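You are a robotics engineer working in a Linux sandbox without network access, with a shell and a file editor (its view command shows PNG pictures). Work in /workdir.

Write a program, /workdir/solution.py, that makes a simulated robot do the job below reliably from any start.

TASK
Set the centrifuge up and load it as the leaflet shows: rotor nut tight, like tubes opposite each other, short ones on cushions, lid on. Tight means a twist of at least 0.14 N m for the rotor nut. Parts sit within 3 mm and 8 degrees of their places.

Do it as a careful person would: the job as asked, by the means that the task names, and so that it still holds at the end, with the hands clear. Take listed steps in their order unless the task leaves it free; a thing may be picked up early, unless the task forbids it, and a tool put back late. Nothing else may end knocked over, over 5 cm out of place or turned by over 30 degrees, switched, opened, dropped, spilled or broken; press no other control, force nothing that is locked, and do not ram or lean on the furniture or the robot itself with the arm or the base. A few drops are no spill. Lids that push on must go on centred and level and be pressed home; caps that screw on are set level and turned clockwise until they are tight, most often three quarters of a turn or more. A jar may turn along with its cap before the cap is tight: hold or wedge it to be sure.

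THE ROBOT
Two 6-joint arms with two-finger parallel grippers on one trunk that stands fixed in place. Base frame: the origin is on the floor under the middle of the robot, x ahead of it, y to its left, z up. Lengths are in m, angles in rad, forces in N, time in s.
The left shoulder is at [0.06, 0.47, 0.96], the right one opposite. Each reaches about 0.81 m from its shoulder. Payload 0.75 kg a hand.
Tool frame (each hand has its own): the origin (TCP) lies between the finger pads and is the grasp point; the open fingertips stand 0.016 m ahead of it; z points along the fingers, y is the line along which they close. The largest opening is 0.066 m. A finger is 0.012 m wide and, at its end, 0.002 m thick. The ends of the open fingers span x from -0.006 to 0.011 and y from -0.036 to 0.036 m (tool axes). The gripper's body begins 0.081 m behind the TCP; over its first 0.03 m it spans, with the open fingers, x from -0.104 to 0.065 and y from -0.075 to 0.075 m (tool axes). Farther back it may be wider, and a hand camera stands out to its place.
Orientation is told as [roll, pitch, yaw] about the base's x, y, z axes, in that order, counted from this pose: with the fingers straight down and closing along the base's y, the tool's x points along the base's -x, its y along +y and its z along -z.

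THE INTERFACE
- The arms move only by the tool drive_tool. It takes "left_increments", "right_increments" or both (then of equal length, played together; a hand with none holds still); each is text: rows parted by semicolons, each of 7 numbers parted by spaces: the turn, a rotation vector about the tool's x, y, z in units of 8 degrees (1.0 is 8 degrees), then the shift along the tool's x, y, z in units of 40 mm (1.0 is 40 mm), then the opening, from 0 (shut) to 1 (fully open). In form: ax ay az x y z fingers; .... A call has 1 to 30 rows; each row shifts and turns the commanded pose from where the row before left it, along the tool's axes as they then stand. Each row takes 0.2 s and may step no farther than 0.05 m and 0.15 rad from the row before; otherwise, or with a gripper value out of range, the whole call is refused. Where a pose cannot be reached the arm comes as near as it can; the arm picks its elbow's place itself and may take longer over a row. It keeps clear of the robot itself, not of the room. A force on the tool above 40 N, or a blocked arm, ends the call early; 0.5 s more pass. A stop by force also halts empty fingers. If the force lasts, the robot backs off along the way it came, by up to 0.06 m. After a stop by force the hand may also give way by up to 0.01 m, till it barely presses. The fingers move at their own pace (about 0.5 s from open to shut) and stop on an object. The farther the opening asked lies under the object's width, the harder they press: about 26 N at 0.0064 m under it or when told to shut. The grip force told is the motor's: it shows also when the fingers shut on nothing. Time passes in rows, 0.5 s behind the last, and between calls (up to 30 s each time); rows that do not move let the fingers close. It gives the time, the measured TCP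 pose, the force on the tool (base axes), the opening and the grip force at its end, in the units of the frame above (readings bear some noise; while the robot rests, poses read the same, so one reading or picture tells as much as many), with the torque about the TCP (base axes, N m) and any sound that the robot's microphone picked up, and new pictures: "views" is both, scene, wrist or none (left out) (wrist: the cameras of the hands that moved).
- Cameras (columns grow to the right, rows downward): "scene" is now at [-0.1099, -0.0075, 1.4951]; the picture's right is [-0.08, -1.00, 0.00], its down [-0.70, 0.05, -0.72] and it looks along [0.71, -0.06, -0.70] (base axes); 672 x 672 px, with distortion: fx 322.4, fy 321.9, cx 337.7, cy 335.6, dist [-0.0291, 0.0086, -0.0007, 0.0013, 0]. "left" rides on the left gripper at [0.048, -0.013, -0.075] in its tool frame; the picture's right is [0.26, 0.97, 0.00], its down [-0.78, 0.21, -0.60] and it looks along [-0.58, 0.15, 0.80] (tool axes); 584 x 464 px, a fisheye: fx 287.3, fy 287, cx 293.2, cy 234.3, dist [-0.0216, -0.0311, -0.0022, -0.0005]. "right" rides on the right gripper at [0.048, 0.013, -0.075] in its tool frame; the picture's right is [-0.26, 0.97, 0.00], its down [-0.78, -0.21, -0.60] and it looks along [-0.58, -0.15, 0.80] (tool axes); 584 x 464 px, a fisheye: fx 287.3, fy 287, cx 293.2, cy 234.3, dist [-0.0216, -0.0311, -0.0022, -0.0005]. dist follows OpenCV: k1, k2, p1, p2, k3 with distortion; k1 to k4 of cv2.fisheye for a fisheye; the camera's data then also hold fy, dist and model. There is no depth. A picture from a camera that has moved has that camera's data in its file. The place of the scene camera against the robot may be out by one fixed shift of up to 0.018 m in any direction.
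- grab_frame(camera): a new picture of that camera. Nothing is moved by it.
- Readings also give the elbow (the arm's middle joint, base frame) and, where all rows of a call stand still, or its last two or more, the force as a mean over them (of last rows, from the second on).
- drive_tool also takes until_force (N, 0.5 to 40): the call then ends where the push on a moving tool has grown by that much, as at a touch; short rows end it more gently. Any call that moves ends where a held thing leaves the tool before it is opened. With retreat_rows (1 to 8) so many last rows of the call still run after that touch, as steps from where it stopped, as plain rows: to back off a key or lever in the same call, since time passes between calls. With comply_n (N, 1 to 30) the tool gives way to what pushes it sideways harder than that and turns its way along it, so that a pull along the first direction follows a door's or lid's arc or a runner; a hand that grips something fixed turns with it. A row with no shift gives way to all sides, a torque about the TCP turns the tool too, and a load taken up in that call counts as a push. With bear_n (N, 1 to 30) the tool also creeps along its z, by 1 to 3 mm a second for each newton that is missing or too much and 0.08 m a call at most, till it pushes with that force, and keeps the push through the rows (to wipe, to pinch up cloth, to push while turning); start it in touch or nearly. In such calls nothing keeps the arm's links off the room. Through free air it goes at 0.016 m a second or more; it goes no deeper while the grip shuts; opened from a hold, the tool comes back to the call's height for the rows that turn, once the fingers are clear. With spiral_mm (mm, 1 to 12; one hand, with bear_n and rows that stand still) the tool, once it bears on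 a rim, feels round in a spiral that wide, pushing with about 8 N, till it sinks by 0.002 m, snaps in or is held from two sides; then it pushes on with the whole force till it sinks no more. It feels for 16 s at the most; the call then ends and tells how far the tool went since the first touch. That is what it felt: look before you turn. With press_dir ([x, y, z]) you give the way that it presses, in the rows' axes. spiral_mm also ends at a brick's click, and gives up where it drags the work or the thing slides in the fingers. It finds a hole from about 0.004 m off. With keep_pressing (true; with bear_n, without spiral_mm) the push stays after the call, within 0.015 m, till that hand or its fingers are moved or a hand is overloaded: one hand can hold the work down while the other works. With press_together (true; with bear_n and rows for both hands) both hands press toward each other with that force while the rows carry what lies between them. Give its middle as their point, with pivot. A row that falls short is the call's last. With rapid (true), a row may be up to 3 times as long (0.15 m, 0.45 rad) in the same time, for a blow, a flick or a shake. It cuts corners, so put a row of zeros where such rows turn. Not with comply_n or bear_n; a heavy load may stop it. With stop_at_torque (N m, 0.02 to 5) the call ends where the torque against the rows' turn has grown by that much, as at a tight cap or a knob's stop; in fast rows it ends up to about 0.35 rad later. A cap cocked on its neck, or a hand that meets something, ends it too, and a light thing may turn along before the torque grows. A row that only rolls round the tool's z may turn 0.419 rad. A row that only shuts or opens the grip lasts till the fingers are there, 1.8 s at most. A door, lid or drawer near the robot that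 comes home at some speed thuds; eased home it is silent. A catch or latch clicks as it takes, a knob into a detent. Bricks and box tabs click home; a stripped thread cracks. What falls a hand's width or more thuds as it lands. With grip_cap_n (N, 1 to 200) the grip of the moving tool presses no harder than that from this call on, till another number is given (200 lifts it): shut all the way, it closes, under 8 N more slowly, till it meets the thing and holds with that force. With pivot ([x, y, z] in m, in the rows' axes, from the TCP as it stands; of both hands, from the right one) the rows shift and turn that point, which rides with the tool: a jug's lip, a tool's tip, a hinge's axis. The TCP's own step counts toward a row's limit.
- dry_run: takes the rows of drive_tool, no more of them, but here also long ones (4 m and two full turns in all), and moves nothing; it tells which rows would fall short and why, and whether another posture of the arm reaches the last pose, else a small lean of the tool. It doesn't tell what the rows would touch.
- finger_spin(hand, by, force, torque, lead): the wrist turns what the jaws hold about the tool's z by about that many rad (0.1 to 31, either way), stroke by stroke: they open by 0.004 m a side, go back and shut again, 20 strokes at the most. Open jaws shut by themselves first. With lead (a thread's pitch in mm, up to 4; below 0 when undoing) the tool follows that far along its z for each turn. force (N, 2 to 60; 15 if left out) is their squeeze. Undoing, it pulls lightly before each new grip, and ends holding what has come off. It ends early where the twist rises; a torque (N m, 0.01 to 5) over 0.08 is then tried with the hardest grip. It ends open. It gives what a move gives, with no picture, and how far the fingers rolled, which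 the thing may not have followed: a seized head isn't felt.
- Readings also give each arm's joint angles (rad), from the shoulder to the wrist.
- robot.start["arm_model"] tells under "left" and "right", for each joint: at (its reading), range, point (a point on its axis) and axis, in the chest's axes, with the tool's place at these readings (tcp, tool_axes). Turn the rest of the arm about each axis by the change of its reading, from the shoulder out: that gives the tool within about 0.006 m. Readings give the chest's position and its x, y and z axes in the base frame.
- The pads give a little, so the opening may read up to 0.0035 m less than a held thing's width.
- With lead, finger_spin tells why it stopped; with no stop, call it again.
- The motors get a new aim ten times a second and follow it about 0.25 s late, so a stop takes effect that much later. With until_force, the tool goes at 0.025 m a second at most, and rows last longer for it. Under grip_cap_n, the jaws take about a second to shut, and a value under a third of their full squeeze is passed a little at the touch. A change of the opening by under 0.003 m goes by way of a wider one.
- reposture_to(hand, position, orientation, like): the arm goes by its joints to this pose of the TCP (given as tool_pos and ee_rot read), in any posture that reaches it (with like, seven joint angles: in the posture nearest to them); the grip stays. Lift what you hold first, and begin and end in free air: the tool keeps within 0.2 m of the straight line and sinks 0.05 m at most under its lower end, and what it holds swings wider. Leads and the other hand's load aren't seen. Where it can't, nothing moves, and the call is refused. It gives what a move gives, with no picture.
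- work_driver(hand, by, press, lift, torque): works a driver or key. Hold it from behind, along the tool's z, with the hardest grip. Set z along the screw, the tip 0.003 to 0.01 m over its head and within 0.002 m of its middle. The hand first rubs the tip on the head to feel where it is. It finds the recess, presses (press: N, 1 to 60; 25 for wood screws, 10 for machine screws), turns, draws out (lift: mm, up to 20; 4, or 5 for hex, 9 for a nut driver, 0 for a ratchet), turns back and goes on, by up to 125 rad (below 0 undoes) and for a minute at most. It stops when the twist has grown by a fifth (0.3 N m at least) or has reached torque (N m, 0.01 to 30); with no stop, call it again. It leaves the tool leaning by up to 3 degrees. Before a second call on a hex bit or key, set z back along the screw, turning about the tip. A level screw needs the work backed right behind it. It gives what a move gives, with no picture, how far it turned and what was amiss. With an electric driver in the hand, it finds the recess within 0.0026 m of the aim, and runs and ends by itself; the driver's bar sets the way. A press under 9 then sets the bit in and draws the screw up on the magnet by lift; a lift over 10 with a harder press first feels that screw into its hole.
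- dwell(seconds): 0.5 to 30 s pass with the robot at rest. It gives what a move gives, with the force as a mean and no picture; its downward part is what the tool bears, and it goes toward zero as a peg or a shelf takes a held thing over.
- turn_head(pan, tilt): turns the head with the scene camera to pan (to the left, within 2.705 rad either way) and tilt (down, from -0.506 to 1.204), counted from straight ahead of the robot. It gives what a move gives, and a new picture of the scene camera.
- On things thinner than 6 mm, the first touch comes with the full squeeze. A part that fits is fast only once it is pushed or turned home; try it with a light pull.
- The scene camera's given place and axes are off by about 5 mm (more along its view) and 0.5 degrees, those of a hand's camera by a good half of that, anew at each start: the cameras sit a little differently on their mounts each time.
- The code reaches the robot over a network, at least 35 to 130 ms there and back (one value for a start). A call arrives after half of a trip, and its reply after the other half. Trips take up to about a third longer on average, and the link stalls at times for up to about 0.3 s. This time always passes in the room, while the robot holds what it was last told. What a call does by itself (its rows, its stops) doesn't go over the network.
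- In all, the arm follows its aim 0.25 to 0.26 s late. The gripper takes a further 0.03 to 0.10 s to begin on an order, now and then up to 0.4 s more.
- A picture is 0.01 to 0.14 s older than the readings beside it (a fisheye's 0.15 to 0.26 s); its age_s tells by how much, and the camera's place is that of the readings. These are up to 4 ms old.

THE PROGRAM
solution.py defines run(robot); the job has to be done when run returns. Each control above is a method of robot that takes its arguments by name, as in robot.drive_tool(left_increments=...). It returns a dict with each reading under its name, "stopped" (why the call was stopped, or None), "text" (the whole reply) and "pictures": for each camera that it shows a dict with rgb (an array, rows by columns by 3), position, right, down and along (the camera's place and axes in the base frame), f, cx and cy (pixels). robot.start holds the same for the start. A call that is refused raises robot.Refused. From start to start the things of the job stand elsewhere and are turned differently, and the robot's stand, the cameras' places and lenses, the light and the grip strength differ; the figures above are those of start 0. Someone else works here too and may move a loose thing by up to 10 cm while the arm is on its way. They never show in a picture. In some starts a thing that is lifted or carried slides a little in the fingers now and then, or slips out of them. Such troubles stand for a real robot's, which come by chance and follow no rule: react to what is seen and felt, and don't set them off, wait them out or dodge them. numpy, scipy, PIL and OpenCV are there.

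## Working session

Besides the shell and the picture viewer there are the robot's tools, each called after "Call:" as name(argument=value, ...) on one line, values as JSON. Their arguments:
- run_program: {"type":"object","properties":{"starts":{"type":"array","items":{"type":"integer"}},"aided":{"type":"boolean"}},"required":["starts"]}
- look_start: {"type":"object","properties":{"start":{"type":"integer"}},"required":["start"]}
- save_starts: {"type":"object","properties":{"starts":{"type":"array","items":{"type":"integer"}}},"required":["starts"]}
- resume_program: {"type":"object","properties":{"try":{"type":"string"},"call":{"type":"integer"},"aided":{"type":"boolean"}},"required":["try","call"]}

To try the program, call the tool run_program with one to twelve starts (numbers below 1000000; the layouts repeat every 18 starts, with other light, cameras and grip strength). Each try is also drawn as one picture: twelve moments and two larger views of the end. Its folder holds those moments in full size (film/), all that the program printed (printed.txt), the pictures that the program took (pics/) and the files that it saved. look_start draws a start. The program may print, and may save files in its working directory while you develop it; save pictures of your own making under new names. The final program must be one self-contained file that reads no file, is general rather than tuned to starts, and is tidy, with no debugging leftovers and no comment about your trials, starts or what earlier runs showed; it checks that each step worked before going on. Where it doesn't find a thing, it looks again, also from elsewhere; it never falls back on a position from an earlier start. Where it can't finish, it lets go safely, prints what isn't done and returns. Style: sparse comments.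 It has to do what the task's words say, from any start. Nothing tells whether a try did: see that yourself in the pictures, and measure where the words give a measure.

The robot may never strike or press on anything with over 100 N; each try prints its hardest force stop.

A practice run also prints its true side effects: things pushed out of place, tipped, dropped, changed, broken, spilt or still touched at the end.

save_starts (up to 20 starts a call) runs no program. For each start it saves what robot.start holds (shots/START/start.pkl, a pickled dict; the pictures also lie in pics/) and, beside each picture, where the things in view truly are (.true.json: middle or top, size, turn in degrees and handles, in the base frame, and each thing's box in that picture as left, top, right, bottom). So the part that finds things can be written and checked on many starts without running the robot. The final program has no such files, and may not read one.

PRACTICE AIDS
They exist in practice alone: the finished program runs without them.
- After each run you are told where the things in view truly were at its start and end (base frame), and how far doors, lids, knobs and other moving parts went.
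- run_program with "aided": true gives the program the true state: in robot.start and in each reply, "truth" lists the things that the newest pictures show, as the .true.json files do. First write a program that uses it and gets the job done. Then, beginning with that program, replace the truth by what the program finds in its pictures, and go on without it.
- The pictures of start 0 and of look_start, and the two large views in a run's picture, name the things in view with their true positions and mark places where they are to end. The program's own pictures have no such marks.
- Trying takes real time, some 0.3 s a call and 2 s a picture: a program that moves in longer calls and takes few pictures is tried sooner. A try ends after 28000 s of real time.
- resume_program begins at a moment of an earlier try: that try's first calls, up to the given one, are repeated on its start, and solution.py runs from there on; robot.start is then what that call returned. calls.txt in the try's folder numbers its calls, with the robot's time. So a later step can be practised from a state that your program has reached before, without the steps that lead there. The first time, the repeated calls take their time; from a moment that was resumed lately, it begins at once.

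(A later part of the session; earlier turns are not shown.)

```bash
cd /workdir && cat src/p3_things.py src/p4_arm.py
```

```text
# ---------------------------------------------------------------- the hand

STROKE, PAD = 0.066, np.array([0.0037, 0, 0.0115])
# Sections of a finger, in mm: z, the span of x, and the span of y counted outward from half the opening.
FINGER = np.array([[16.5, -1, 8.5, -0.6, 1.5], [0, -7, 12, 1, 8.6], [-18, -13.5, 15.5, 2.8, 16.3], [-36, -20, 19, 4.5, 24],
                   [-48, -24.5, 28, 5, 28], [-57, -27, 27, 6, 28], [-81, -22, 22, 6, 28]]) * MM
FINGER_EDGES = np.array([[[-2.2, -0.25, 12.0], [-24.9, 6.0, -50.8]], [[3.05, -0.63, 15.34], [0.09, -0.61, 15.48]],
                         [[15.5, 17.0, -19.4], [8.57, 2.24, 15.2]], [[0.51, 1.87, -7.15], [-14.0, 5.8, -47.5]],
                         [[6.53, 3.76, -23.7], [3.19, 1.79, -5.76]]]) * MM


def finger_outline(eye):
    found = []
    for sign in (1, -1):
        for (a, b), count in zip((FINGER_EDGES + [0, STROKE / 2, 0]) * [1, sign, 1], (20, 5, 16, 14, 10)):
            found.append(line(a, b, count, sign * DARK))
    return np.vstack(found)


def finger_hulls(opening):
    corners = np.array([[[x, y + opening / 2, z] for x in (x0, x1) for y in (y0, y1)] for z, x0, x1, y0, y1 in FINGER])
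    return [corners[i:i + 2].reshape(-1, 3) * [1, sign, 1] for i in range(len(FINGER) - 1) for sign in (1, -1)]


def body_boxes(side):
    y = 14.5 * MIRROR[side]
    return np.array([[[-24, -75, -111], [24, 75, -81]], [[24, y - 12, -98], [67, y + 12, -71]],
                     [[-104, -32, -145], [-50, 32, -103]], [[-50, -24, -145], [34, 24, -111]],
                     [[-36, -36, -235], [36, 36, -145]]]) * MM


def hand_hulls(side, opening):
    return finger_hulls(opening) + [np.array(list(itertools.product(*box.T))) for box in body_boxes(side)]


def hand_points(side, opening):
    """Points on the hand's surface, closer together toward the fingertips."""
    found = []
    for z in np.array([16.5, 11, 4, -4, -13, -23, -34, -46, -58, -70]) * MM:
        x0, x1, y0, y1 = (np.interp(-z, -FINGER[:, 0], column) for column in FINGER.T[1:])
        found += [[x, sign * (y + opening / 2), z] for x in np.linspace(x0, x1, int((x1 - x0) / 0.012) + 3)
                  for y in (y0, y1) for sign in (1, -1)]
    for low, high in body_boxes(side):
        P = np.array(list(itertools.product(*(np.linspace(a, b, int((b - a) / 0.022) + 2) for a, b in zip(low, high)))))
        found += list(P[((P == low) | (P == high)).any(1)])
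    return np.array(found)


# ---------------------------------------------------------------- the centrifuge, from its spindle's axis at the table

DECK, LEDGE, BOWL_FLOOR, BASE_TOP, SHAFT_TOP, STUD_TOP = 0.1007, 0.0944, 0.0308, 0.0418, 0.088, 0.108
RECESS, BOWL, BASE = 0.1052, 0.0969, 0.0236
BODY_MIDDLE, BODY_HALF = np.array([-0.025, 0]), np.array([0.145, 0.12])
BODY_CORNERS = np.array(list(itertools.product(*zip(BODY_MIDDLE - BODY_HALF, BODY_MIDDLE + BODY_HALF), (0, DECK))))


def rim_outline(eye):
    recess, ledge = hoop(RECESS, DECK, 90, DARK), hoop(BOWL, LEDGE, 90, DARK)
    return np.vstack([recess[recess[:, :2] @ eye[:2] < 0.9 * RECESS ** 2],
                      ledge[(ledge[:, :2] @ eye[:2] < 0.9 * BOWL ** 2) & seen_through(ledge, eye, RECESS - 2 * MM, DECK)]])


def label_outline(eye):
    corners = [[x, y, DECK] for x, y in ((-0.158, -0.1047), (-0.1184, -0.1047), (-0.1184, 0.1047), (-0.158, 0.1047))]
    return np.vstack([line(corners[i], corners[(i + 1) % 4], (8, 30)[i % 2], DARK) for i in range(4)])


def deck_outline(eye):
    return np.vstack([rim_outline(eye), label_outline(eye)])


def machine_outline(eye):
    inside = np.vstack([hoop(BOWL, BOWL_FLOOR, 90, -DARK), cylinder(eye, BASE, BOWL_FLOOR, BASE_TOP, DARK)])
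    inside = inside[seen_through(inside, eye, RECESS - 2 * MM, DECK) & seen_through(inside, eye, BOWL - 2 * MM, LEDGE)]
    return np.vstack([deck_outline(eye), inside])


def machine_gap(P):
    r, z = norm(P[:, :2]), P[:, 2]
    body = box_gap(*(abs(P[:, :2] - BODY_MIDDLE) - BODY_HALF).T, z - DECK)
    hollow = np.minimum(box_gap(r - BOWL, BOWL_FLOOR - z), box_gap(r - RECESS, LEDGE - z))
    spindle = [box_gap(r - radius, z - top) for radius, top in ((BASE, BASE_TOP), (0.0064, SHAFT_TOP), (0.003, STUD_TOP))]
    return np.min([np.maximum(body, -hollow), *spindle], 0)


# ---------------------------------------------------------------- the leaflet, from the middle of its lower edge

CARD_HALF, CARD_HEIGHT, CARD_LEAN = 0.21, 0.312, ry(20 * DEG)


def leaflet_outline(eye):
    corners = carry(CARD_LEAN, [[0, y * CARD_HALF, z * CARD_HEIGHT] for y, z in ((-1, 0), (-1, 1), (1, 1), (1, 0))])
    return np.vstack([line(corners[i], corners[(i + 1) % 4], 25, ORANGE if i == 3 else -DARK) for i in range(4)])


def leaflet_gap(P):
    x, y, z = (P @ CARD_LEAN[:3, :3]).T
    return box_gap(-x, abs(y) - CARD_HALF, z - CARD_HEIGHT)


# ---------------------------------------------------------------- the rotor, with a hole on its x axis

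HUB, HUB_TOP, LEAN = 0.0185, 0.040, 30 * DEG
ROTOR_FOOT, ROTOR_TURN = BASE_TOP + 0.010, 30 * DEG
MOUTH = move(0.0519, 0, 0.0363) @ ry(-LEAN)


def rotor_outline(eye):
    def side(point):
        return point * [1, 0, 1] - [0, point[0] * np.tan(30 * DEG), 0], point + [0, point[0] * np.tan(30 * DEG), 0]

    crest, skirt = carry(MOUTH, [[0.0196, 0, 0], [0.0196, 0, -0.014]])
    found = [hoop(HUB, HUB_TOP, 36, ANY)]
    for k in range(6):
        facet = rz(k * 60 * DEG)
        local = carry(inv(facet), eye)
        x, _, z = carry(inv(MOUTH), local)
        pieces = [line(*side(np.array([0.0059, 0, HUB_TOP])), 3, ANY)]
        if x > 0.0196:
            pieces.append(line(*side(skirt), 14, BLUE))
        elif z > 0.01:
            pieces.append(line(*side(crest), 14, BLUE))
        if z > 0.35 * norm(local - pos(MOUTH)):
            hole = placed(MOUTH, hoop(0.0102, 0, 24, ANY))
            pieces.append(hole[~behind(hole, local, HUB + MM, 0.02, HUB_TOP)])
        found.append(placed(facet, np.vstack(pieces)))
    return np.vstack(found)


def rotor_gap(P):
    r, z = norm(P[:, :2]), P[:, 2]
    out = np.max(abs(P[:, :2] @ [[1, 0.5, -0.5], [0, 0.866, 0.866]]), 1)
    funnel = np.maximum((z - MOUTH[2, 3] - (out - MOUTH[0, 3]) * np.tan(LEAN)) * np.cos(LEAN), z - 0.046)
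    return np.minimum(np.max([funnel, out - 0.076, -z], 0), np.max([r - HUB, z - HUB_TOP, -z], 0))


# ---------------------------------------------------------------- the trays

TRAY_HALF, TRAY_FLOOR, TRAY_RIM, HOLDER_TOP, CUP = np.array([0.155, 0.125]), 0.004, 0.010, 0.028, 0.0108
HOLDERS = [move(0.128, y, 0) for y in np.linspace(-0.1, 0.1, 6)]


def tray_outline(eye):
    corners = [[x * TRAY_HALF[0], y * TRAY_HALF[1], TRAY_RIM] for x, y in ((-1, -1), (1, -1), (1, 1), (-1, 1))]
    return np.vstack([line(corners[i], corners[(i + 1) % 4], 25, ORANGE) for i in range(4)]
                     + [placed(T, hoop(CUP, HOLDER_TOP, 12, DARK)) for T in HOLDERS])


def tray_gap(P):
    rim = box_gap(abs((abs(P[:, :2]) - TRAY_HALF).max(1) + 2 * MM) - 2 * MM, P[:, 2] - TRAY_RIM)
    off = np.hypot(P[:, 0] - HOLDERS[0][0, 3], P[:, 1] - np.clip(P[:, 1] - wrap(P[:, 1] - 0.02, 0.04), -0.1, 0.1))
    return np.minimum(rim, box_gap(off - 0.0133, P[:, 2] - HOLDER_TOP))


def box_gap(*beyond):
    return norm(np.maximum(np.stack(beyond, -1), 0)) + np.minimum(np.max(beyond, 0), 0)


# ---------------------------------------------------------------- the parts

class Kind:
    """A sort of part: cylinders (radius, bottom, top, colour), and where the fingers take it (height, radius)."""

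    def __init__(self, name, count, hue, cylinders, grip, marks=(), outline=None, lies=False, gape=0.010):
        self.name, self.count, self.hue, self.cylinders, self.lies = name, count, hue, cylinders, lies
        self.grip_height, self.grip_radius = grip
        self.opening = 2 * self.grip_radius + gape
        self.outline = outline or stack(cylinders, marks)
        self.radius, self.length = max(c[0] for c in cylinders), max(c[2] for c in cylinders)
        self.hulls = [np.vstack([hoop(r, z, 12, ANY)[:, :3] for z in (z0, z1)]) for r, z0, z1, _ in cylinders]
        self.patch = np.vstack([hull for hull, c in zip(self.hulls, cylinders) if c[3].any()])
        self.middle = np.array([0, 0, (self.patch[:, 2].min() + self.patch[:, 2].max()) / 2])

    def gap(self, P):
        if self is ROTOR:
            return rotor_gap(P)
        r, z = norm(P[:, :2]), P[:, 2]
        return np.min([box_gap(r - radius, z - z1, z0 - z) for radius, z0, z1, _ in self.cylinders], 0)


def tube(name, hue, colour, length):
    glass, cap, tip = (0.0063, 0.002, length - 0.016, ANY), (0.0079, length - 0.016, length, colour), 0.0058

    def outline(eye):
        E, ball = stack([glass, cap])(eye), placed(along(tip * UP, eye - tip * UP), hoop(tip, 0, 24, ANY))
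        return np.vstack([E[E[:, 2] > 0.008], ball[(ball[:, 2] < tip + 0.1 * MM) & ~behind(ball, eye, *cap[:3])]])

    return Kind(name, 2, hue, [glass, cap], (length - 0.007, 0.0079), outline=outline, lies=True)


KNOB = [(0.0100, 0.035, 0.0465, ANY), (0.0158, 0.0465, 0.060, DARK)]


def lid_outline(eye):
    rims = np.vstack([hoop(0.1034, 0.035, 70, ANY), hoop(0.1024, 0, 70, ANY)])
    return np.vstack([stack(KNOB)(eye), rims[~behind(rims, eye, 0.018, 0.035, 0.062)]])


RING = Kind('damper ring', 1, -41, [(0.0177, 0, 0.010, ORANGE)], (0.006, 0.0177), [(0.0077, 0.010, ANY)])
ROTOR = Kind('rotor', 1, 120, [(0.080, 0.032, 0.048, BLUE)], (0.034, HUB), outline=rotor_outline)
NUT = Kind('rotor nut', 1, None, [(0.0141, 0.0035, 0.0165, DARK)], (0.011, 0.0141),
           [(0.0078, 0.0175, ORANGE), (0.0034, 0.0175, DARK)])
SLEEVE = Kind('sleeve', 6, 4, [(0.0092, 0.0018, 0.0573, RED), (0.0115, 0.0573, 0.066, RED)], (0.062, 0.0115),
              [(0.0082, 0.066, DARK)], lies=True)
CUSHION = Kind('cushion', 2, None, [(0.0065, 0.0007, 0.0197, DARK)], (0.017, 0.0065), lies=True, gape=0.007)
GREEN_TUBE = tube('green tube', -148, GREEN, 0.0627)
PURPLE_TUBE = tube('purple tube', 57, PURPLE, 0.0827)
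YELLOW_TUBE = tube('yellow tube', -84, YELLOW, 0.0827)
LID = Kind('lid', 1, None, [(0.1034, 0, 0.035, ANY)] + KNOB, (0.054, 0.0158), outline=lid_outline)
KINDS = [ROTOR, SLEEVE, RING, LID, NUT, YELLOW_TUBE, PURPLE_TUBE, GREEN_TUBE, CUSHION]


def collar_outline(eye):
    E = SLEEVE.outline(eye)
    return E[E[:, 2] > 0.06]


class Part:
    def __init__(self, kind, T):
        self.kind, self.T, self.seated = kind, T, False

    def middle(self):
        return carry(self.T, self.kind.middle)

    def lying(self):
        return axis(self.T)[2] < 0.7

    def hulls(self):
        return [carry(self.T, hull) for hull in self.kind.hulls]


# ---------------------------------------------------------------- an arm

# What the readings miss: joint offsets, the joints' give under gravity, the fingers' place on the wrist, the shoulder's.
ERROR_SPREAD = np.concatenate([[0.04] * 6, [0.03] * 6, spread(0.5, 1.5), [3 * MM] * 3])


def gravity(side, q):
    m = MIRROR[side]
    upper, fore = np.sin(q[..., 1] + CRANK), np.sin(q[..., 1] + q[..., 2])
    elbow = rz(m * q[..., 0]) @ ry(q[..., 1] + q[..., 2])
    moment = np.cross(axis(forward(side, q)), -UP)
    pitch, roll, bend = ((moment * a).sum(-1) for a in (elbow[..., :3, 1], m * axis(elbow), (elbow @ rz(m * q[..., 3]))[..., :3, 1]))
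    return np.stack([0 * fore, 0.55 * upper + 0.35 * fore + 0.1 * pitch, 0.75 * fore + 0.25 * pitch, roll, bend, 0 * fore], -1)


def true_pose(side, q, errors):
    return move(errors[18:]) @ forward(side, q + errors[:6] + errors[6:12] * gravity(side, q)) @ twist(errors[12:18])


SAG = np.array([0, -1.9, -0.4, -0.3, -0.3, 0]) * DEG
PLAY = np.array([0.2, 1.1, 0.4, 0.15, 0.22, 0.12]) * DEG


def rates(pose, q):
    """How a pose turns and shifts, in its own axes, with each joint."""
    T = pose(q + 1e-6 * np.eye(7, 6, -1))
    return untwist(inv(T[0]) @ T[1:]).T / 1e-6


class Arm:
    def __init__(self, robot, side):
        self.robot, self.side, self.twin = robot, side, None
        self.errors, self.fix, self.sightings = np.zeros(21), np.eye(4), []
        self.grip, self.held, self.hold, self.source, self.white = 1.0, None, None, None, 1.0
        self.read(robot.start)
        self.order, self.taut, self.bias = self.q.copy(), np.zeros(6), np.zeros(6)
        self.told_mount = self.mount = inv(forward(side, self.q)) @ View(robot.start['pictures'][side]).T

    def read(self, reply):
        side, T = self.side, move(reply[self.side + '_tool_pos'])
        T[:3, :3] = Rotation.from_euler('xyz', reply[side + '_ee_rot']).as_matrix()
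        q = np.delete(reply[side + '_joint angles'], 2)
        J = rates(lambda q: forward(side, q), q) / spread(0.04, 0.1)[:, None]
        miss = untwist(inv(forward(side, q)) @ T @ ry(np.pi)) / spread(0.04, 0.1)
        self.q = q + np.linalg.solve(J.T @ J + np.eye(6) / (0.04 * DEG) ** 2, J.T @ miss)
        self.opening, self.force = reply[side + '_opening'], np.array(reply[side + '_ft_force'])
        self.torque = np.array(reply[side + '_wrist_torque'])
        if self.held:
            self.held.T = self.pose() @ self.hold

    def pose(self, q=None):
        return self.fix @ true_pose(self.side, self.q if q is None else q, self.errors)

    def correct(self, motion):
        self.fix = motion @ self.fix
        if self.held:
            self.held.T = self.pose() @ self.hold

    def joints(self, T):
        e = self.errors
        q = ideal = inverse(self.side, move(-e[18:]) @ inv(self.fix) @ T @ inv(twist(e[12:18])))
        for _ in range(2):
            q = ideal - e[:6] - e[6:12] * gravity(self.side, q)
        q[..., 2] = np.where(ideal[..., 2] < CRANK + 0.05, np.minimum(q[..., 2], ideal[..., 2]), q[..., 2])
        return q

    def forearm(self, q):
        elbow = move(SHOULDER[self.side]) @ rz(MIRROR[self.side] * q[..., 0]) @ ry(q[..., 1]) @ move(UPPER)
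        return carry(elbow @ ry(q[..., 2]), np.linspace([0, 0, 0], [0, 0, FORE], 7))

    def hulls(self):
        cube = np.array(list(itertools.product((-0.035, 0.035), repeat=3)))
        return ([carry(self.pose(), hull) for hull in hand_hulls(self.side, self.opening)]
                + [(self.forearm(self.q)[:, None] + cube).reshape(-1, 3)])

    def look(self):
        view = View(self.robot.grab_frame(camera=self.side)['pictures'][self.side], self.white)
        self.q = inverse(self.side, view.T @ inv(self.told_mount))
        view.T = self.mount
        view.paint(view.blind, finger_hulls(self.opening), 2)
        view.arm, view.T = self, self.pose() @ self.mount
        return view

    def find_mount(self):
        """Finds the camera's place on the hand from the open fingers' edges."""
        view = View(self.robot.grab_frame(camera=self.side)['pictures'][self.side])
        view.T, shifts = self.told_mount, steps(9 * MM, MM)
        T = search([view], finger_outline, np.eye(4), grid(0, 0, 0, shifts, shifts, shifts))
        T, matched = fit([view], finger_outline, T, spread(0.25, 3), about=view.T, prior=np.eye(4))
        self.mount = inv(T) @ self.told_mount
        return matched

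    def call(self, control, **arguments):
        reply = getattr(self.robot, control)(**arguments)
        for arm in (self, self.twin):
            arm.read(reply)
            arm.order = arm.q if reply['stopped'] else arm.order
        return reply

    def carry_on(self, stopped):
        """Takes up the commands again after a stop, and checks that the fingers still hold their part."""
        if stopped:
            for arm in (self, self.twin):
                arm.reposture(arm.q)
        if self.held and self.opening < self.held.kind.grip_radius:
            raise Trouble('the %s slipped out of the fingers' % self.held.kind.name)
        return stopped

    def drive(self, rows, **options):
        """Plays rows of turns and shifts. Returns why the arm stopped early, or None."""
        text = '; '.join(' '.join('%.6f' % v for v in (*row / np.repeat([8 * DEG, 0.04], 3), self.grip)) for row in rows)
        reply = self.call('drive_tool', **{self.side + '_increments': text}, **options)
        stopped = reply['stopped'] or ('out of reach' if 'out of reach' in reply['text'] else None)
        if stopped or 'sound' in reply['text'] or 'bear_n' in options: note('TEXT', self.side, stopped, [l for l in reply['text'].split('\n') if not l.startswith(('left', 'right', 'chest', 'head', 'clock'))], self.force)  #D
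        return self.carry_on(stopped or 'bear_n' in options)

    def send(self, orders):
        """Plays commanded joint angles, one to a row."""
        for i in range(0, len(orders), 30):
            T = forward(self.side, np.vstack([self.order, *orders[i:i + 30]]))
            rows = untwist(inv(T[:-1]) @ T[1:])
            self.order = orders[i:i + 30][-1]
            stopped = self.drive(rows, rapid=bool((norm(rows[:, :3]) > 0.145).any() or (norm(rows[:, 3:]) > 0.048).any()))
            if stopped:
                return stopped
        return None

    def lead(self, q):
        """How far the command must lie ahead of the joints for their sag, their friction and the load."""
        return SAG * gravity(self.side, q) + self.taut * PLAY + self.bias

    def reposture(self, q):
        """Gives the arm its command outright, which is more exact than rows are."""
        self.taut = np.sign(np.round((q - self.q) / (0.06 * DEG)))
        order = np.clip(q + self.lead(q), LOW - 0.03, HIGH + 0.03)
        T = forward(self.side, order) @ ry(np.pi)
        try:
            reply = self.call('reposture_to', hand=self.side, position=pos(T).tolist(), like=np.insert(order, 2, 0).tolist(),
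                              orientation=Rotation.from_matrix(T[:3, :3]).as_euler('xyz').tolist())
        except self.robot.Refused as refusal:
            note('REFUSED', refusal)  #D
            return None if q is self.q else self.send(list(np.linspace(self.order, order, 4)[1:]))
        self.order = self.order if reply['stopped'] else order
        if reply['stopped'] or 'sound' in reply['text']: note('TEXT', self.side, reply['stopped'], [l for l in reply['text'].split('\n') if not l.startswith(('left', 'right', 'chest', 'head', 'clock'))], self.force)  #D
        return reply['stopped']

    def slacken(self):
        self.bias = np.zeros(6)
        self.reposture(self.q)

    def bear(self, direction, force, **options):
        self.drive(np.zeros((1 if options else 15, 6)), bear_n=force, press_dir=(direction @ self.pose()[:3, :3]).tolist(), **options)

    def follow(self, path, speed=1.0):
        """Goes through joint angles, easing in and out, and leads each joint by its sag and its friction."""
        orders = [self.order]
        for a, b in zip([self.q, *path], path):
            moving = abs(b - a) > 0.05 * DEG
            self.taut, before = np.where(moving, np.sign(b - a), self.taut), self.taut
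            orders.append(np.where(moving & (self.taut != before), a + self.lead(b) - 0.2 * self.taut * PLAY, orders[-1]))
            orders.append(np.where(moving, b + self.lead(b), orders[-1]))
        fine = np.vstack([orders[0]] + [np.linspace(a, b, 5)[1:] for a, b in zip(orders, orders[1:])])
        T = forward(self.side, fine)
        d = untwist(inv(T[:-1]) @ T[1:])
        effort = np.max([norm(d[:, :3]) / 0.125, norm(d[:, 3:]) / 0.04, abs(np.diff(fine, axis=0)).max(1) / 0.14], 0)
        effort = np.concatenate([[0], np.cumsum(effort / np.tile(np.repeat([1, speed], 4), len(path)) + 1e-9)])
        count = int(np.ceil(effort[-1]))
        pace = np.ones(count) if count < 4 else np.concatenate([[0.4, 0.8], np.ones(count - 2), [0.65, 0.3]])
        marks = np.cumsum(pace) / pace.sum() * effort[-1]
        rows = list(np.column_stack([np.interp(marks, effort, column) for column in fine.T]))
        return self.send(rows + rows[-1:])

    def glide(self, *poses, speed=0.6):
        """Takes the tool along straight lines."""
        way = [self.pose()]
        for T in poses:
            start, step = way[-1], untwist(inv(way[-1]) @ T)
            way += [start @ twist(step * s) for s in np.linspace(0, 1, int(norm(step[3:]) / 0.02 + norm(step[:3]) / 0.2) + 2)[1:]]
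        path = np.clip(self.joints(np.array(way[1:])), LOW, HIGH)
        if not self.follow(path, speed):
            self.bias = self.bias + 0.5 * np.clip(path[-1] - self.q, -DEG, DEG)

    def nudge(self, T, gain=0.35):
        """One small step to a tool pose; what the joints fall short is added to their lead."""
        q = np.clip(self.joints(T), LOW, HIGH)
        stopped = self.carry_on(self.reposture(q))
        self.bias = self.bias + gain * (q - self.q)
        return stopped

    def settle(self, goal, leeway, stride=0.012):
        """Nudges the tool down to a pose, till the pads are within some leeway of theirs or get no nearer."""
        away = [np.inf] * 2
        for attempt in range(8):
            miss = untwist(inv(goal @ move(PAD)) @ self.pose() @ move(PAD))
            note('   settle', six(twist(miss)), self.force)  #D
            away.append(norm(miss[3:]))
            if norm(miss / leeway) < 1.2 + 0.2 * attempt:
                break
            if away[-1] > max(0.8 * away[-3], 3 * MM):
                return self.slacken()
            above = self.pose()[2, 3] - goal[2, 3]
            self.nudge(move(max(above - stride, 0) * UP) @ goal)

    def jaws(self, opening):
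        self.grip = float(np.clip(opening / STROKE, 0, 1))
        return self.send([self.order] * 2)
```

```bash
cd /workdir && cat src/p5_bench.py src/p6_plan.py
```

```text
# ---------------------------------------------------------------- what stands on the table

def likeness(view, kind, T):
    """How well the best blob of a picture fits a part in a pose, and that blob."""
    middle = carry(T, kind.middle)
    blobs = view.blobs(kind.hue)
    if not blobs or view.at(view.blind, view.project(middle)):
        return 0.0, None
    expected = Blob(view.project(carry(T, kind.patch)))
    size = np.linalg.norm(expected.axes)
    leeway = view.f[0] * (0.012 + 0.005 / norm(middle - pos(view.T))) + 0.15 * size
    misfits = [(norm(b.middle - expected.middle) / leeway) ** 2
               + (np.linalg.norm(b.axes - expected.axes) / (0.16 * size + 0.5)) ** 2 for b in blobs]
    return np.exp(-min(misfits)) * min(1, size / 8), blobs[int(np.argmin(misfits))]


class Bench:
    def __init__(self):
        self.machine, self.leaflet, self.trays, self.parts = Part(None, None), None, [], []
        self.missed = []

    def all(self, kind, seated=False):
        return [p for p in self.parts if p.kind is kind and p.seated == seated]

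    def floor(self, points):
        """The height of the surface under points."""
        height = np.zeros(np.shape(points)[:-1])
        for tray in self.trays:
            height[(abs(carry(inv(tray), points)[..., :2]) < TRAY_HALF).all(-1)] = TRAY_FLOOR
        P = carry(inv(self.machine.T), points)[..., :2]
        height[(abs(P - BODY_MIDDLE) < BODY_HALF).all(-1)] = DECK
        height[norm(P) < BOWL] = SHAFT_TOP if self.all(ROTOR, True) else BOWL_FLOOR
        return TABLE + height

    def gap(self, points, without=(), limit=0.03):
        """How far points are from everything but the table top, up to a limit."""
        P = np.reshape(points, (-1, 3))
        gap = np.minimum(box_gap(P[:, 0] - 0.17, P[:, 2] - 0.9), limit)
        if self.leaflet is not None:
            gap = np.minimum(gap, leaflet_gap(carry(inv(self.leaflet), P)))
        low = np.flatnonzero(P[:, 2] < TABLE + 0.165 + limit)
        solids = ([(self.machine.T, 0.24, machine_gap)] + [(tray, 0.2, tray_gap) for tray in self.trays]
                  + [(p.T, np.hypot(p.kind.radius, p.kind.length), p.kind.gap) for p in self.parts if p not in without])
        P = P[low]
        squares = (P ** 2).sum(1)
        for T, reach, solid in solids:
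            near = squares - 2 * P @ pos(T) + pos(T) @ pos(T) < (reach + limit) ** 2
            if near.any():
                gap[low[near]] = np.minimum(gap[low[near]], solid(carry(inv(T), P[near])))
        return gap.reshape(np.shape(points)[:-1])

    def casing(self, eye):
        """What shows of the centrifuge itself."""
        return deck_outline(eye) if self.all(ROTOR, True) else machine_outline(eye)

    def rotor_showing(self, eye):
        E, T = rotor_outline(eye), inv(self.machine.T) @ self.all(ROTOR, True)[0].T
        return E[seen_through(placed(T, E), carry(T, eye), RECESS - 2 * MM, DECK)]

    def landmark(self, eye):
        """The outline that the seats are found by: the centrifuge's, then that of its rim and its rotor."""
        for rotor in self.all(ROTOR, True):
            T = inv(self.machine.T) @ rotor.T
            return np.vstack([rim_outline(eye), placed(T, self.rotor_showing(carry(inv(T), eye)))])
        return machine_outline(eye)

    def rotor_turn(self):
        return heading(inv(self.machine.T) @ self.all(ROTOR, True)[0].T)

    def turn_rotor(self, by):
        """The rotor turns freely on the spindle and takes its load along."""
        M, rotor = self.machine.T, self.all(ROTOR, True)[0]
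        rotor.T = M @ move(0, 0, ROTOR_FOOT) @ rz(self.rotor_turn() + by)
        for part in (p for p in self.parts if p.seated and p.kind.lies):
            part.T = M @ rz(by) @ inv(M) @ part.T

    def in_sight(self, view, part):
        return (not view.at(view.blind, view.project(part.middle()))
                and self.gap(np.linspace(part.middle(), pos(view.T), 60), [part]).min() > 0)

    def shaded(self, point, eyes):
        """Whether the centrifuge's casing hides a point on the table from each of some places."""
        share = np.clip((TABLE + DECK - point[2]) / np.maximum(eyes[..., 2:] - point[2], MM), 0, 1)
        crossing = carry(inv(self.machine.T), point + share * (eyes - point))[..., :2]
        return (abs(crossing - BODY_MIDDLE) < BODY_HALF).all(-1) & (self.floor(point) < TABLE + TRAY_RIM)

    def unhidden(self, view, part):
        """A picture without the places where other things stand in front of a part."""
        def away(thing):
            return norm(thing.middle() - pos(view.T))

        hulls = [hull for p in self.parts if p is not part and p.kind.radius < 0.05 and away(p) < away(part) for hull in p.hulls()]
        if machine_gap(carry(inv(self.machine.T), np.linspace(pos(part.T), pos(view.T), 40))).min() < 0 and not self.aboard(part):
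            hulls.append(carry(self.machine.T, BODY_CORNERS))
        return view.without(hulls)

    def aboard(self, part):
        return self.floor(part.middle()) > TABLE + TRAY_RIM

    def forget(self, part):
        self.parts.remove(part)
        self.missed.append(part)

    def guesses(self, view, blob, kind):
        """Poses in which a part could rest so as to show as a blob."""
        rests = [(kind.middle[2], [np.eye(4)])]
        if kind.lies:
            rests.append((kind.radius, rz(np.arange(12 if kind.length > 0.03 else 6) * 30 * DEG) @ ry(np.pi / 2)))
        for (height, turns), level in itertools.product(rests, (0, TRAY_FLOOR, BOWL_FLOOR, SHAFT_TOP, DECK)):
            P = view.on_level(blob.middle, TABLE + level + height)
            size = blob.area * (norm(P - pos(view.T)) / view.f[0]) ** 2 / (np.ptp(kind.patch[:, 0]) * np.ptp(kind.patch, axis=0)[1:])
            if (size.max() > 0.4 and size.min() < 2 and abs(self.floor(P) - TABLE - level) < MM and 0.23 < P[0] < 0.85
                    and self.gap(P, self.all(ROTOR, True)) > min(kind.grip_radius, height) / 2):
                for R in turns:
                    T = move(P) @ R @ move(-kind.middle)
                    yield move(P - view.on_level(Blob(view.project(carry(T, kind.patch))).middle, P[2])) @ T

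    def find(self, views, kind, least):
        """Adds the parts of a kind that the pictures show and that are not yet known."""
        known = [likeness(view, p.kind, p.T) for view in views for p in self.parts if p.kind.hue == kind.hue]
        used, options, found = {blob for score, blob in known if score > 0.1}, [], []
        for view in views:
            for blob in view.blobs(kind.hue):
                guesses = [] if blob in used else [(likeness(view, kind, T)[0], T) for T in self.guesses(view, blob, kind)]
                guesses.sort(key=lambda guess: -guess[0] * (1 + axis(guess[1])[2]))
                options += [(T, [likeness(v, kind, T) for v in views]) for score, T in guesses[:3] if score > 0.25]
        while options:
            scores = [sum(s for s, blob in marks if blob not in used) * (0.75 + 0.25 * axis(T)[2]) for T, marks in options]
            T, marks = options.pop(int(np.argmax(scores)))
            surplus = sum(p.kind is kind for p in self.parts) >= kind.count
            if max(scores) < least * (1 + 0.1 * len(views) * surplus):
                break
            part = Part(kind, T)
            seen = [(v, blob) for v, (s, blob) in zip(views, marks) if s > 0.1 and blob not in used]
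            used |= {blob for _, blob in seen}
            matched = self.refine(sorted((v for v, _ in seen), key=lambda v: norm(pos(v.T) - pos(T)))[:3], part, 6 * MM)
            part.score = max(scores), matched  #D
            misled = sum(p.kind is kind and norm(p.middle() - part.middle()) < 0.012 for p in self.missed)
            if misled < 3 and self.gap(part.middle(), self.all(ROTOR, True)) > 2 * MM:
                self.parts.append(part)
                found.append(part)
        return found

    def refine(self, views, part, reach):
        """Fits a resting part to pictures. Returns the share of its outline that was matched."""
        kind, about, shifts = part.kind, move(part.middle()), steps(reach, max(reach / 6, 1.5 * MM))
        if part.lying():
            turns = steps(1.5 if kind is CUSHION else np.pi, 0.1)
            part.T = search(views, kind.outline, part.T, grid(0, 0, turns, shifts[::2], shifts[::2], 0), about)
        elif kind is not ROTOR and axis(part.T)[2] > np.cos(8 * DEG):
            part.T = about @ move(-kind.middle)
        turns = steps(0.52, 0.08) if kind is ROTOR else 0
        T = search(views, kind.outline, part.T, grid(0, 0, turns, shifts, shifts, 0), about)
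        sway = 5 if kind is ROTOR or part.lying() else 1.5
        part.T, matched = fit(views, kind.outline, T, spread([sway, sway, 10], [5, 5, 1.5]), move(carry(T, kind.middle)))
        return matched


# ---------------------------------------------------------------- choosing grips, ways and viewpoints

TILTS, TURNS = steps(130 * DEG, 5 * DEG), np.arange(24) * 15 * DEG
EASY, HOPELESS = 5, 45
GAPE, CARRY_HEIGHT = 0.010, TABLE + 0.14


class Seat:
    """A part's place on a host. Heights count up its axis: the rims that it passes on its way in, where it is let go,
    and how far in it must have got by then. Seated, it is out of sight up to sunk."""

    def __init__(self, kind, host, local, rims, release, enough, sunk=0.0, gape=0.008):
        self.kind, self.host, self.local, self.part = kind, host, local, None
        self.rims, self.release, self.enough, self.sunk, self.gape = rims, release, enough, sunk, gape

    def pose(self, height=0.0):
        return self.host.T @ self.local @ move(0, 0, height)

    def offset(self, part):
        return pos(inv(self.pose()) @ part.T)

    def showing(self, height):
        def outline(eye):
            E = self.kind.outline(eye)
            E[:, 6:] *= self.kind is not CUSHION
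            return E[E[:, 2] + height > self.sunk - MM] if self.sunk else E
        return outline


class Stopover(Seat):
    """A place to stand a part on for a while."""

    def __init__(self, kind, point):
        super().__init__(kind, Part(None, move(point)), np.eye(4), (0.0,), -0.007, 0.006, gape=0.022)


class Bed(Stopover):
    """A place to lay a fallen part down on, turned so that it can be taken by its top."""


def first(option):
    return option[0]


def raised(T, floor):
    """Tool poses, lifted a little where the fingertips would touch a surface."""
    tips = carry(T, finger_hulls(0.02)[0][:4])[..., 2].min(-1)
    return move(0, 0, np.clip(floor + 2 * MM - tips, 0, 4 * MM)) @ T


def grips(kind):
    """The tool in a part's frame, for all tilts about the line of the pads and all turns round the part."""
    return raised(move(0, 0, kind.grip_height) @ rz(TURNS) @ ry(np.pi - TILTS[:, None]) @ move(-PAD), 0)


def awkward(kind):
    """A cost for each tilt of the grip: the hand's camera should see a slim part a little from the side."""
    tilts = TILTS[:, None] / DEG - 22 * kind.lies
    return np.minimum((tilts / 45) ** 2, 2.9) + (tilts < -6 - 6 * kind.lies)


def strain(q, care=1.0):
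    """The cost of a posture. With more care it shuns the stretched arm, which steers badly."""
    nearness, spare_reach = np.minimum(q - LOW, HIGH - q), 2 * FORE * (1 - np.cos((q[..., 2] - CRANK) / 2))
    cost = (3 * np.exp(-np.maximum(nearness, 0) / 0.08).sum(-1) + care * np.exp(-spare_reach / 0.009)
            + 0.1 * abs(q[..., 3]) + 0.05 * abs(q[..., 5]))
    return np.where(nearness.min(-1) > 0, cost, np.inf)


def standoff(T):
    """The pose from which the camera sees a grip's place from clear above everything."""
    back = T @ move(0, 0, -0.1 / np.maximum(-axis(T)[..., 2], 0.6))
    return move(0, 0, np.maximum(0.02, CARRY_HEIGHT + 0.02 - back[..., 2, 3])) @ back


class Planner:
    def __init__(self, bench):
        self.bench, self.failed = bench, []

    def crowding(self, arm, poses, opening, without):
        """Grows from 0 to 10 as the hand's margin to its surroundings is used up."""
        P = hand_points(arm.side, opening)
        margin = 3 * MM + 0.08 * np.minimum(0.0165 - P[:, 2], 0.12)
        W = carry(poses, P)
        gap = np.minimum(self.bench.gap(W, without, 0.013), W[..., 2] - TABLE + 2 * MM)
        return 10 * np.maximum(1 - gap / margin, 0).max(-1) ** 2

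    def cost(self, arm, stages, opening, without=(), extra=0.0, care=1.0):
        cost = np.max([strain(arm.joints(T), care) for T in stages], 0) + extra
        for T in stages:
            hopeful = cost < HOPELESS
            if hopeful.any():
                cost[hopeful] += self.crowding(arm, T[hopeful], opening, without)
        return cost

    def grasps(self, part):
        T = part.T @ grips(part.kind)
        return raised(T, self.bench.floor(part.middle())) if part.lying() else T

    def pick_costs(self, arm, part, without=()):
        T = self.grasps(part)
        extra = (0.3 * strain(arm.joints(move(0, 0, 0.06) @ T)) + np.where(axis(T)[..., 2] < -0.2, 0, np.inf)
                 + 30 * np.maximum(abs(T[..., 2, 1]) - abs(axis(part.T)[2]) * 0.2, 0) ** 2)
        for view in (move(0, 0, 0.028) @ T, standoff(T)):
            extra += 5 * self.bench.shaded(part.middle(), pos(view @ arm.mount))
        for failed in self.failed:
            extra += 3 * np.exp(-(norm(pos(T @ arm.mount) - pos(failed @ arm.mount)) / 0.04) ** 2)
        if part.kind is ROTOR:
            extra[:, abs(wrap(TURNS + 90 * DEG, 60 * DEG)) > DEG] = np.inf
        return self.cost(arm, [T], part.kind.opening, [part, *without], extra)

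    def hold_costs(self, arm, seat, holds, without):
        stages = [seat.pose(height) @ holds for height in (max(seat.release, 0), seat.rims[0] + 0.02)]
        upturned = np.where(axis(stages[0])[..., 2] < -0.2, 0, np.inf)
        return self.cost(arm, stages, 2 * seat.kind.grip_radius + seat.gape, without, upturned, 10)

    def put_costs(self, arm, seat, without):
        """What each grip will cost at a seat, where the part may be turned about its axis."""
        if isinstance(seat, Bed):
            return awkward(seat.kind) * 0.1
        period = 4 if seat.kind is ROTOR else 1
        cost = self.hold_costs(arm, seat, grips(seat.kind), without).reshape(len(TILTS), -1, period).min(1)
        return np.tile(cost, len(TURNS) // period) + awkward(seat.kind)

    def grip(self, arm, part, seat, inertia=0.05):
        """The cost and the tool pose of the best grip that takes a part to a seat."""
        T = self.grasps(part)
        cost = self.pick_costs(arm, part) + self.put_costs(arm, seat, [part])
        best = np.unravel_index(np.argmin(cost + inertia * abs(arm.joints(T) - arm.q).sum(-1)), cost.shape)
        return cost[best], T[best]

    def spin(self, arm, seat):
        """The cost and the turn about its axis with which the held part is best put in its seat."""
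        spins = rz(TURNS[::4] if seat.kind is ROTOR else TURNS)
        cost = self.hold_costs(arm, seat, spins @ inv(arm.hold), [arm.held])
        best = np.argmin(cost + 0.05 * abs(arm.joints(seat.pose() @ spins @ inv(arm.hold)) - arm.q).sum(-1))
        return cost[best], spins[best]

    def stopovers(self, part, deck=True):
        """Free places on the table, on the trays and on the corners of the centrifuge."""
        bench, M = self.bench, self.bench.machine.T
        front = max(tray[0, 3] for tray in bench.trays) - TRAY_HALF[0]
        P = pos(grid(0, 0, 0, front + np.arange(0.01, 0.37, 0.02), M[1, 3] + steps(0.52, 0.02), 0))
        P = P[(abs(P[:, 1] - M[1, 3]) > np.where(P[:, 0] > M[0, 3], 0.25, 0.17)) & (norm(P - part.middle() * [1, 1, 0]) > 0.13)]
        P[:, 2] = bench.floor(P)
        points = []
        for side in (P[:, 1] > M[1, 3], P[:, 1] < M[1, 3]):
            room = (bench.gap(P + 0.008 * UP, [part], part.kind.radius + 0.06) - 0.03 * norm(P - [0.42, M[1, 3], TABLE])) * side
            for _ in range(6):
                if room.max() > part.kind.radius:
                    points.append(P[room.argmax()])
                    room[norm(P - points[-1]) < 0.08] = 0
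        if deck and part.kind.radius < 0.02:
            corners = carry(M, [[x, y, DECK] for x in (-0.094, 0.094) for y in (-0.094, 0.094)])
            points += list(corners[bench.gap(corners + 0.022 * UP, [part]) > 0.02])
        return [Stopover(part.kind, point) for point in points]

    def relay(self, arms, part, onward=None, deck=True):
        """The cost, arm, part and place of the best move to somewhere from which a part is handier."""
        picks, options = {arm: self.pick_costs(arm, part) for arm in arms}, [(np.inf, None, part, None)]
        for place in self.stopovers(part, deck):
            there = Part(part.kind, place.pose())
            for arm in (a for a in arms if picks[a].min() < min(options, key=first)[0]):
                now = (picks[arm] + self.put_costs(arm, place, [part])).min()
                if now < min(options, key=first)[0]:
                    later = min((self.pick_costs(a, there, [part]) + (onward[a] if onward else awkward(part.kind))).min() for a in arms)
                    options.append((max(now, later) + 0.2 * min(now, later), arm, part, place))
        return min(options, key=first)

    def clearing(self, arms, part):
        """The best move of a neighbour that is in the way of taking a part."""
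        near = [p for p in self.bench.parts if not p.seated and p is not part and norm(p.middle() - part.middle()) < 0.16]
        tables = {arm: self.pick_costs(arm, part, near) + awkward(part.kind) + 0.02 * np.minimum(self.pick_costs(arm, part), 99) for arm in arms}
        arm = min(arms, key=lambda a: tables[a].min())
        T = self.grasps(part).reshape(-1, 4, 4)[tables[arm].argmin()]
        hand = carry(T, hand_points(arm.side, part.kind.opening))
        gap, blocker = min([(p.kind.gap(carry(inv(p.T), hand)).min(), p) for p in near] + [(0.01, None)], key=first)
        if blocker is None:
            return np.inf, None, part, None
        cost, *rest = self.relay(arms, blocker, deck=False)
        return max(cost, tables[arm].min()), *rest

    def turning(self, arms, part):
        """The best move that takes a fallen part from above and lays it down handier."""
        cost, arm = min(((self.pick_costs(arm, part).min(), arm) for arm in arms), key=first)
        points = [pos(place.pose()) for place in self.stopovers(part, False)]
        if not points:
            return np.inf, None, part, None
        room = self.bench.gap(np.array(points) + 0.008 * UP, [part], 0.07)
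        return cost, arm, part, Bed(part.kind, points[np.argmin(0.1 * norm(points - SHOULDER[arm.side]) - room)])

    def face(self, arms, cushion):
        """Either end of a fallen cushion may count as its top."""
        ends = [cushion.T, cushion.T @ move(0, 0, CUSHION.length) @ rx(np.pi)]
        costs = [min((self.pick_costs(arm, Part(CUSHION, T), [cushion]) + awkward(CUSHION))[abs(TILTS) < 1.1].min() for arm in arms) for T in ends]
        cushion.T = ends[np.argmin(costs)]

    def tables(self, arms, seats):
        """The loose parts for some seats, the cost by part, seat and arm, and the cost of each grip at the seats."""
        parts = [p for p in self.bench.parts if not p.seated and any(p.kind is seat.kind for seat in seats)]
        for cushion in (p for p in parts if p.kind is CUSHION and p.lying()):
            self.face(arms, cushion)
        picks = {(arm, part): self.pick_costs(arm, part) for arm in arms for part in parts}
        puts = {(arm, seat): self.put_costs(arm, seat, parts) for arm in arms for seat in seats}
        return parts, np.array([[[(picks[arm, part] + puts[arm, seat]).min() if part.kind is seat.kind else np.inf
                                  for arm in arms] for seat in seats] for part in parts]), puts

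    def easiest_pair(self, arms, seats):
        """Which two opposite seats are filled most easily."""
        _, costs, puts = self.tables(arms, seats)
        relayed = np.array([min(puts[arm, seat].min() for arm in arms) for seat in seats]) + 3
        costs = np.minimum(costs.min(2), relayed) ** 2
        note('pairs', costs ** 0.5)  #D
        return int(np.argmin(np.minimum(costs[0, :3] + costs[-1, 3:], costs[-1, :3] + costs[0, 3:])))

    def next_move(self, arms, seats):
        """The arm, part and place of the easiest move that brings the filling of some seats nearer."""
        parts, costs, puts = self.tables(arms, seats)
        match = [[part.kind is not seat.kind for seat in seats] for part in parts]
        pairs = zip(*linear_sum_assignment(np.minimum(costs.min(2), 15) + 100 * np.array(match)))
        i, j = min(((i, j) for i, j in pairs if not match[i][j]), key=lambda pair: costs[pair].min())
        options = [(costs[i, j].min(), arms[costs[i, j].argmin()], parts[i], seats[j])]
        if options[0][0] > EASY:
            cost, *rest = self.relay(arms, parts[i], {arm: puts[arm, seats[j]] for arm in arms})
            options.append((cost + 3, *rest))
        if min(options, key=first)[0] > EASY + 3:
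            cost, *rest = self.clearing(arms, parts[i])
            options.append((cost + 5, *rest))
            if parts[i].lying():
                cost, *rest = self.turning(arms, parts[i])
                options.append((cost + 9, *rest))
        note('options', parts[i].kind.name, pos(parts[i].T).round(3), [(round(o[0], 1), o[1] and o[1].side[0], o[2].kind.name, o[3] and pos(o[3].pose()).round(3).tolist()) for o in options])  #D
        cost, *best = min(options, key=first)
        if cost > HOPELESS:
            self.bench.forget(parts[i])
            raise Trouble('no hand can get at the %s' % parts[i].kind.name)
        return best

    def room_needed(self, arms):
        """How far the centrifuge must come forward for a hand to get at each part behind it."""
        bench, M = self.bench, self.bench.machine.T
        most = carry(M, BODY_CORNERS)[:, 0].min() - 0.19
        shifts = [shift for shift in (0, 0.02, 0.038, 0.055, 0.07, 0.085, 0.1) if shift < most + 0.005]
        shut_in = [p for p in bench.parts if p.middle()[0] > M[0, 3] + 0.05 and abs(p.middle()[1] - M[1, 3]) < 0.25]
        costs = {part: [] for part in shut_in}
        for shift in shifts:
            bench.machine.T = move(-shift, 0, 0) @ M
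            if min(machine_gap(carry(inv(bench.machine.T), [p.middle() for p in bench.parts]))) < 0.02 and shift:
                break
            for part in (p for p in shut_in if min(costs[p], default=np.inf) > EASY - 1):
                costs[part].append(min((self.pick_costs(arm, part, bench.parts) + awkward(part.kind)).min() for arm in arms))
        bench.machine.T = M
        note('room', [(p.kind.name, np.round(c, 1).tolist()) for p, c in costs.items() if len(c) > 1])  #D
        needs = {part: shifts[np.argmin(np.array(c) + 50 * np.array(shifts[:len(c)]))] for part, c in costs.items()}
        return {part: shift for part, shift in needs.items() if shift and costs[part][0] > EASY + 1}

    def apart(self, arm, q, other, other_q):
        """The gap between two arms for each of the first one's postures, against all of the other's."""
        def cloud(a, joints):
            hand = carry(a.pose(joints), hand_points(a.side, a.opening)[::7])
            return np.concatenate([hand, a.forearm(joints)], 1), np.repeat([0.01, 0.045], [hand.shape[1], 7])

        (P, r), (Q, s) = cloud(arm, np.atleast_2d(q)), cloud(other, np.atleast_2d(other_q))
        return np.array([(cdist(points, Q.reshape(-1, 3)) - r[:, None] - np.tile(s, len(Q))).min() for points in P])

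    def headroom(self, arm, q):
        P = hand_points(arm.side, max(arm.opening, arm.grip * STROKE))[::2]
        if arm.held:
            P = np.vstack([P, carry(arm.hold, np.vstack(arm.held.kind.hulls))])
        W = carry(arm.pose(q), P)
        return np.minimum(self.bench.gap(W, [arm.held]), W[..., 2] - TABLE - 0.09).min(-1)

    def way(self, arm, goal):
        """Joint angles from here to a goal, arching as high as needed to clear everything."""
        s = np.linspace(0, 1, int(abs(goal - arm.q).max() / 0.06) + 4)[:, None]
        options = []
        for rise in (0, 0.08, 0.16, 0.28, 0.45):
            path = arm.q + s * (goal - arm.q) - rise * np.sqrt(4 * s * (1 - s)) * np.eye(6)[1]
            room = self.headroom(arm, path)
            options.append((room[1:-1].min(), path[1:]))
            if options[-1][0] >= min(0.025, room[0] - MM, room[-1] - MM):
                break
        return max(options, key=first)[1]

    def viewpoints(self, arm, target, distance):
        """Postures that show a point from clear above the table, and how steeply each looks down."""
        toward = target - SHOULDER[arm.side]
        turn, tilt, roll = np.array(list(itertools.product(steps(0.6, 0.3), np.arange(-0.45, 1.3, 0.15), steps(2.6, 0.65)))).T
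        R = aim(np.arctan2(toward[1], toward[0]) + turn, tilt) @ rz(roll)
        C = R @ arm.mount @ rx(0.12)
        q = arm.joints(move(target - pos(C) - distance * axis(C)) @ R)
        good = (slack(q) > 0.05) & (axis(C)[:, 2] < -0.5)
        P = carry(arm.pose(q[good]), hand_points(arm.side, STROKE)[::5])
        good[good] = ((P[..., 2].min(1) > CARRY_HEIGHT) & (self.bench.gap(P).min(1) > 0.029)
                      & (abs(P[..., 1]).max(1) < max(0.58, abs(target[1]) + 0.08)))
        return q[good], -axis(C)[good, 2]
```

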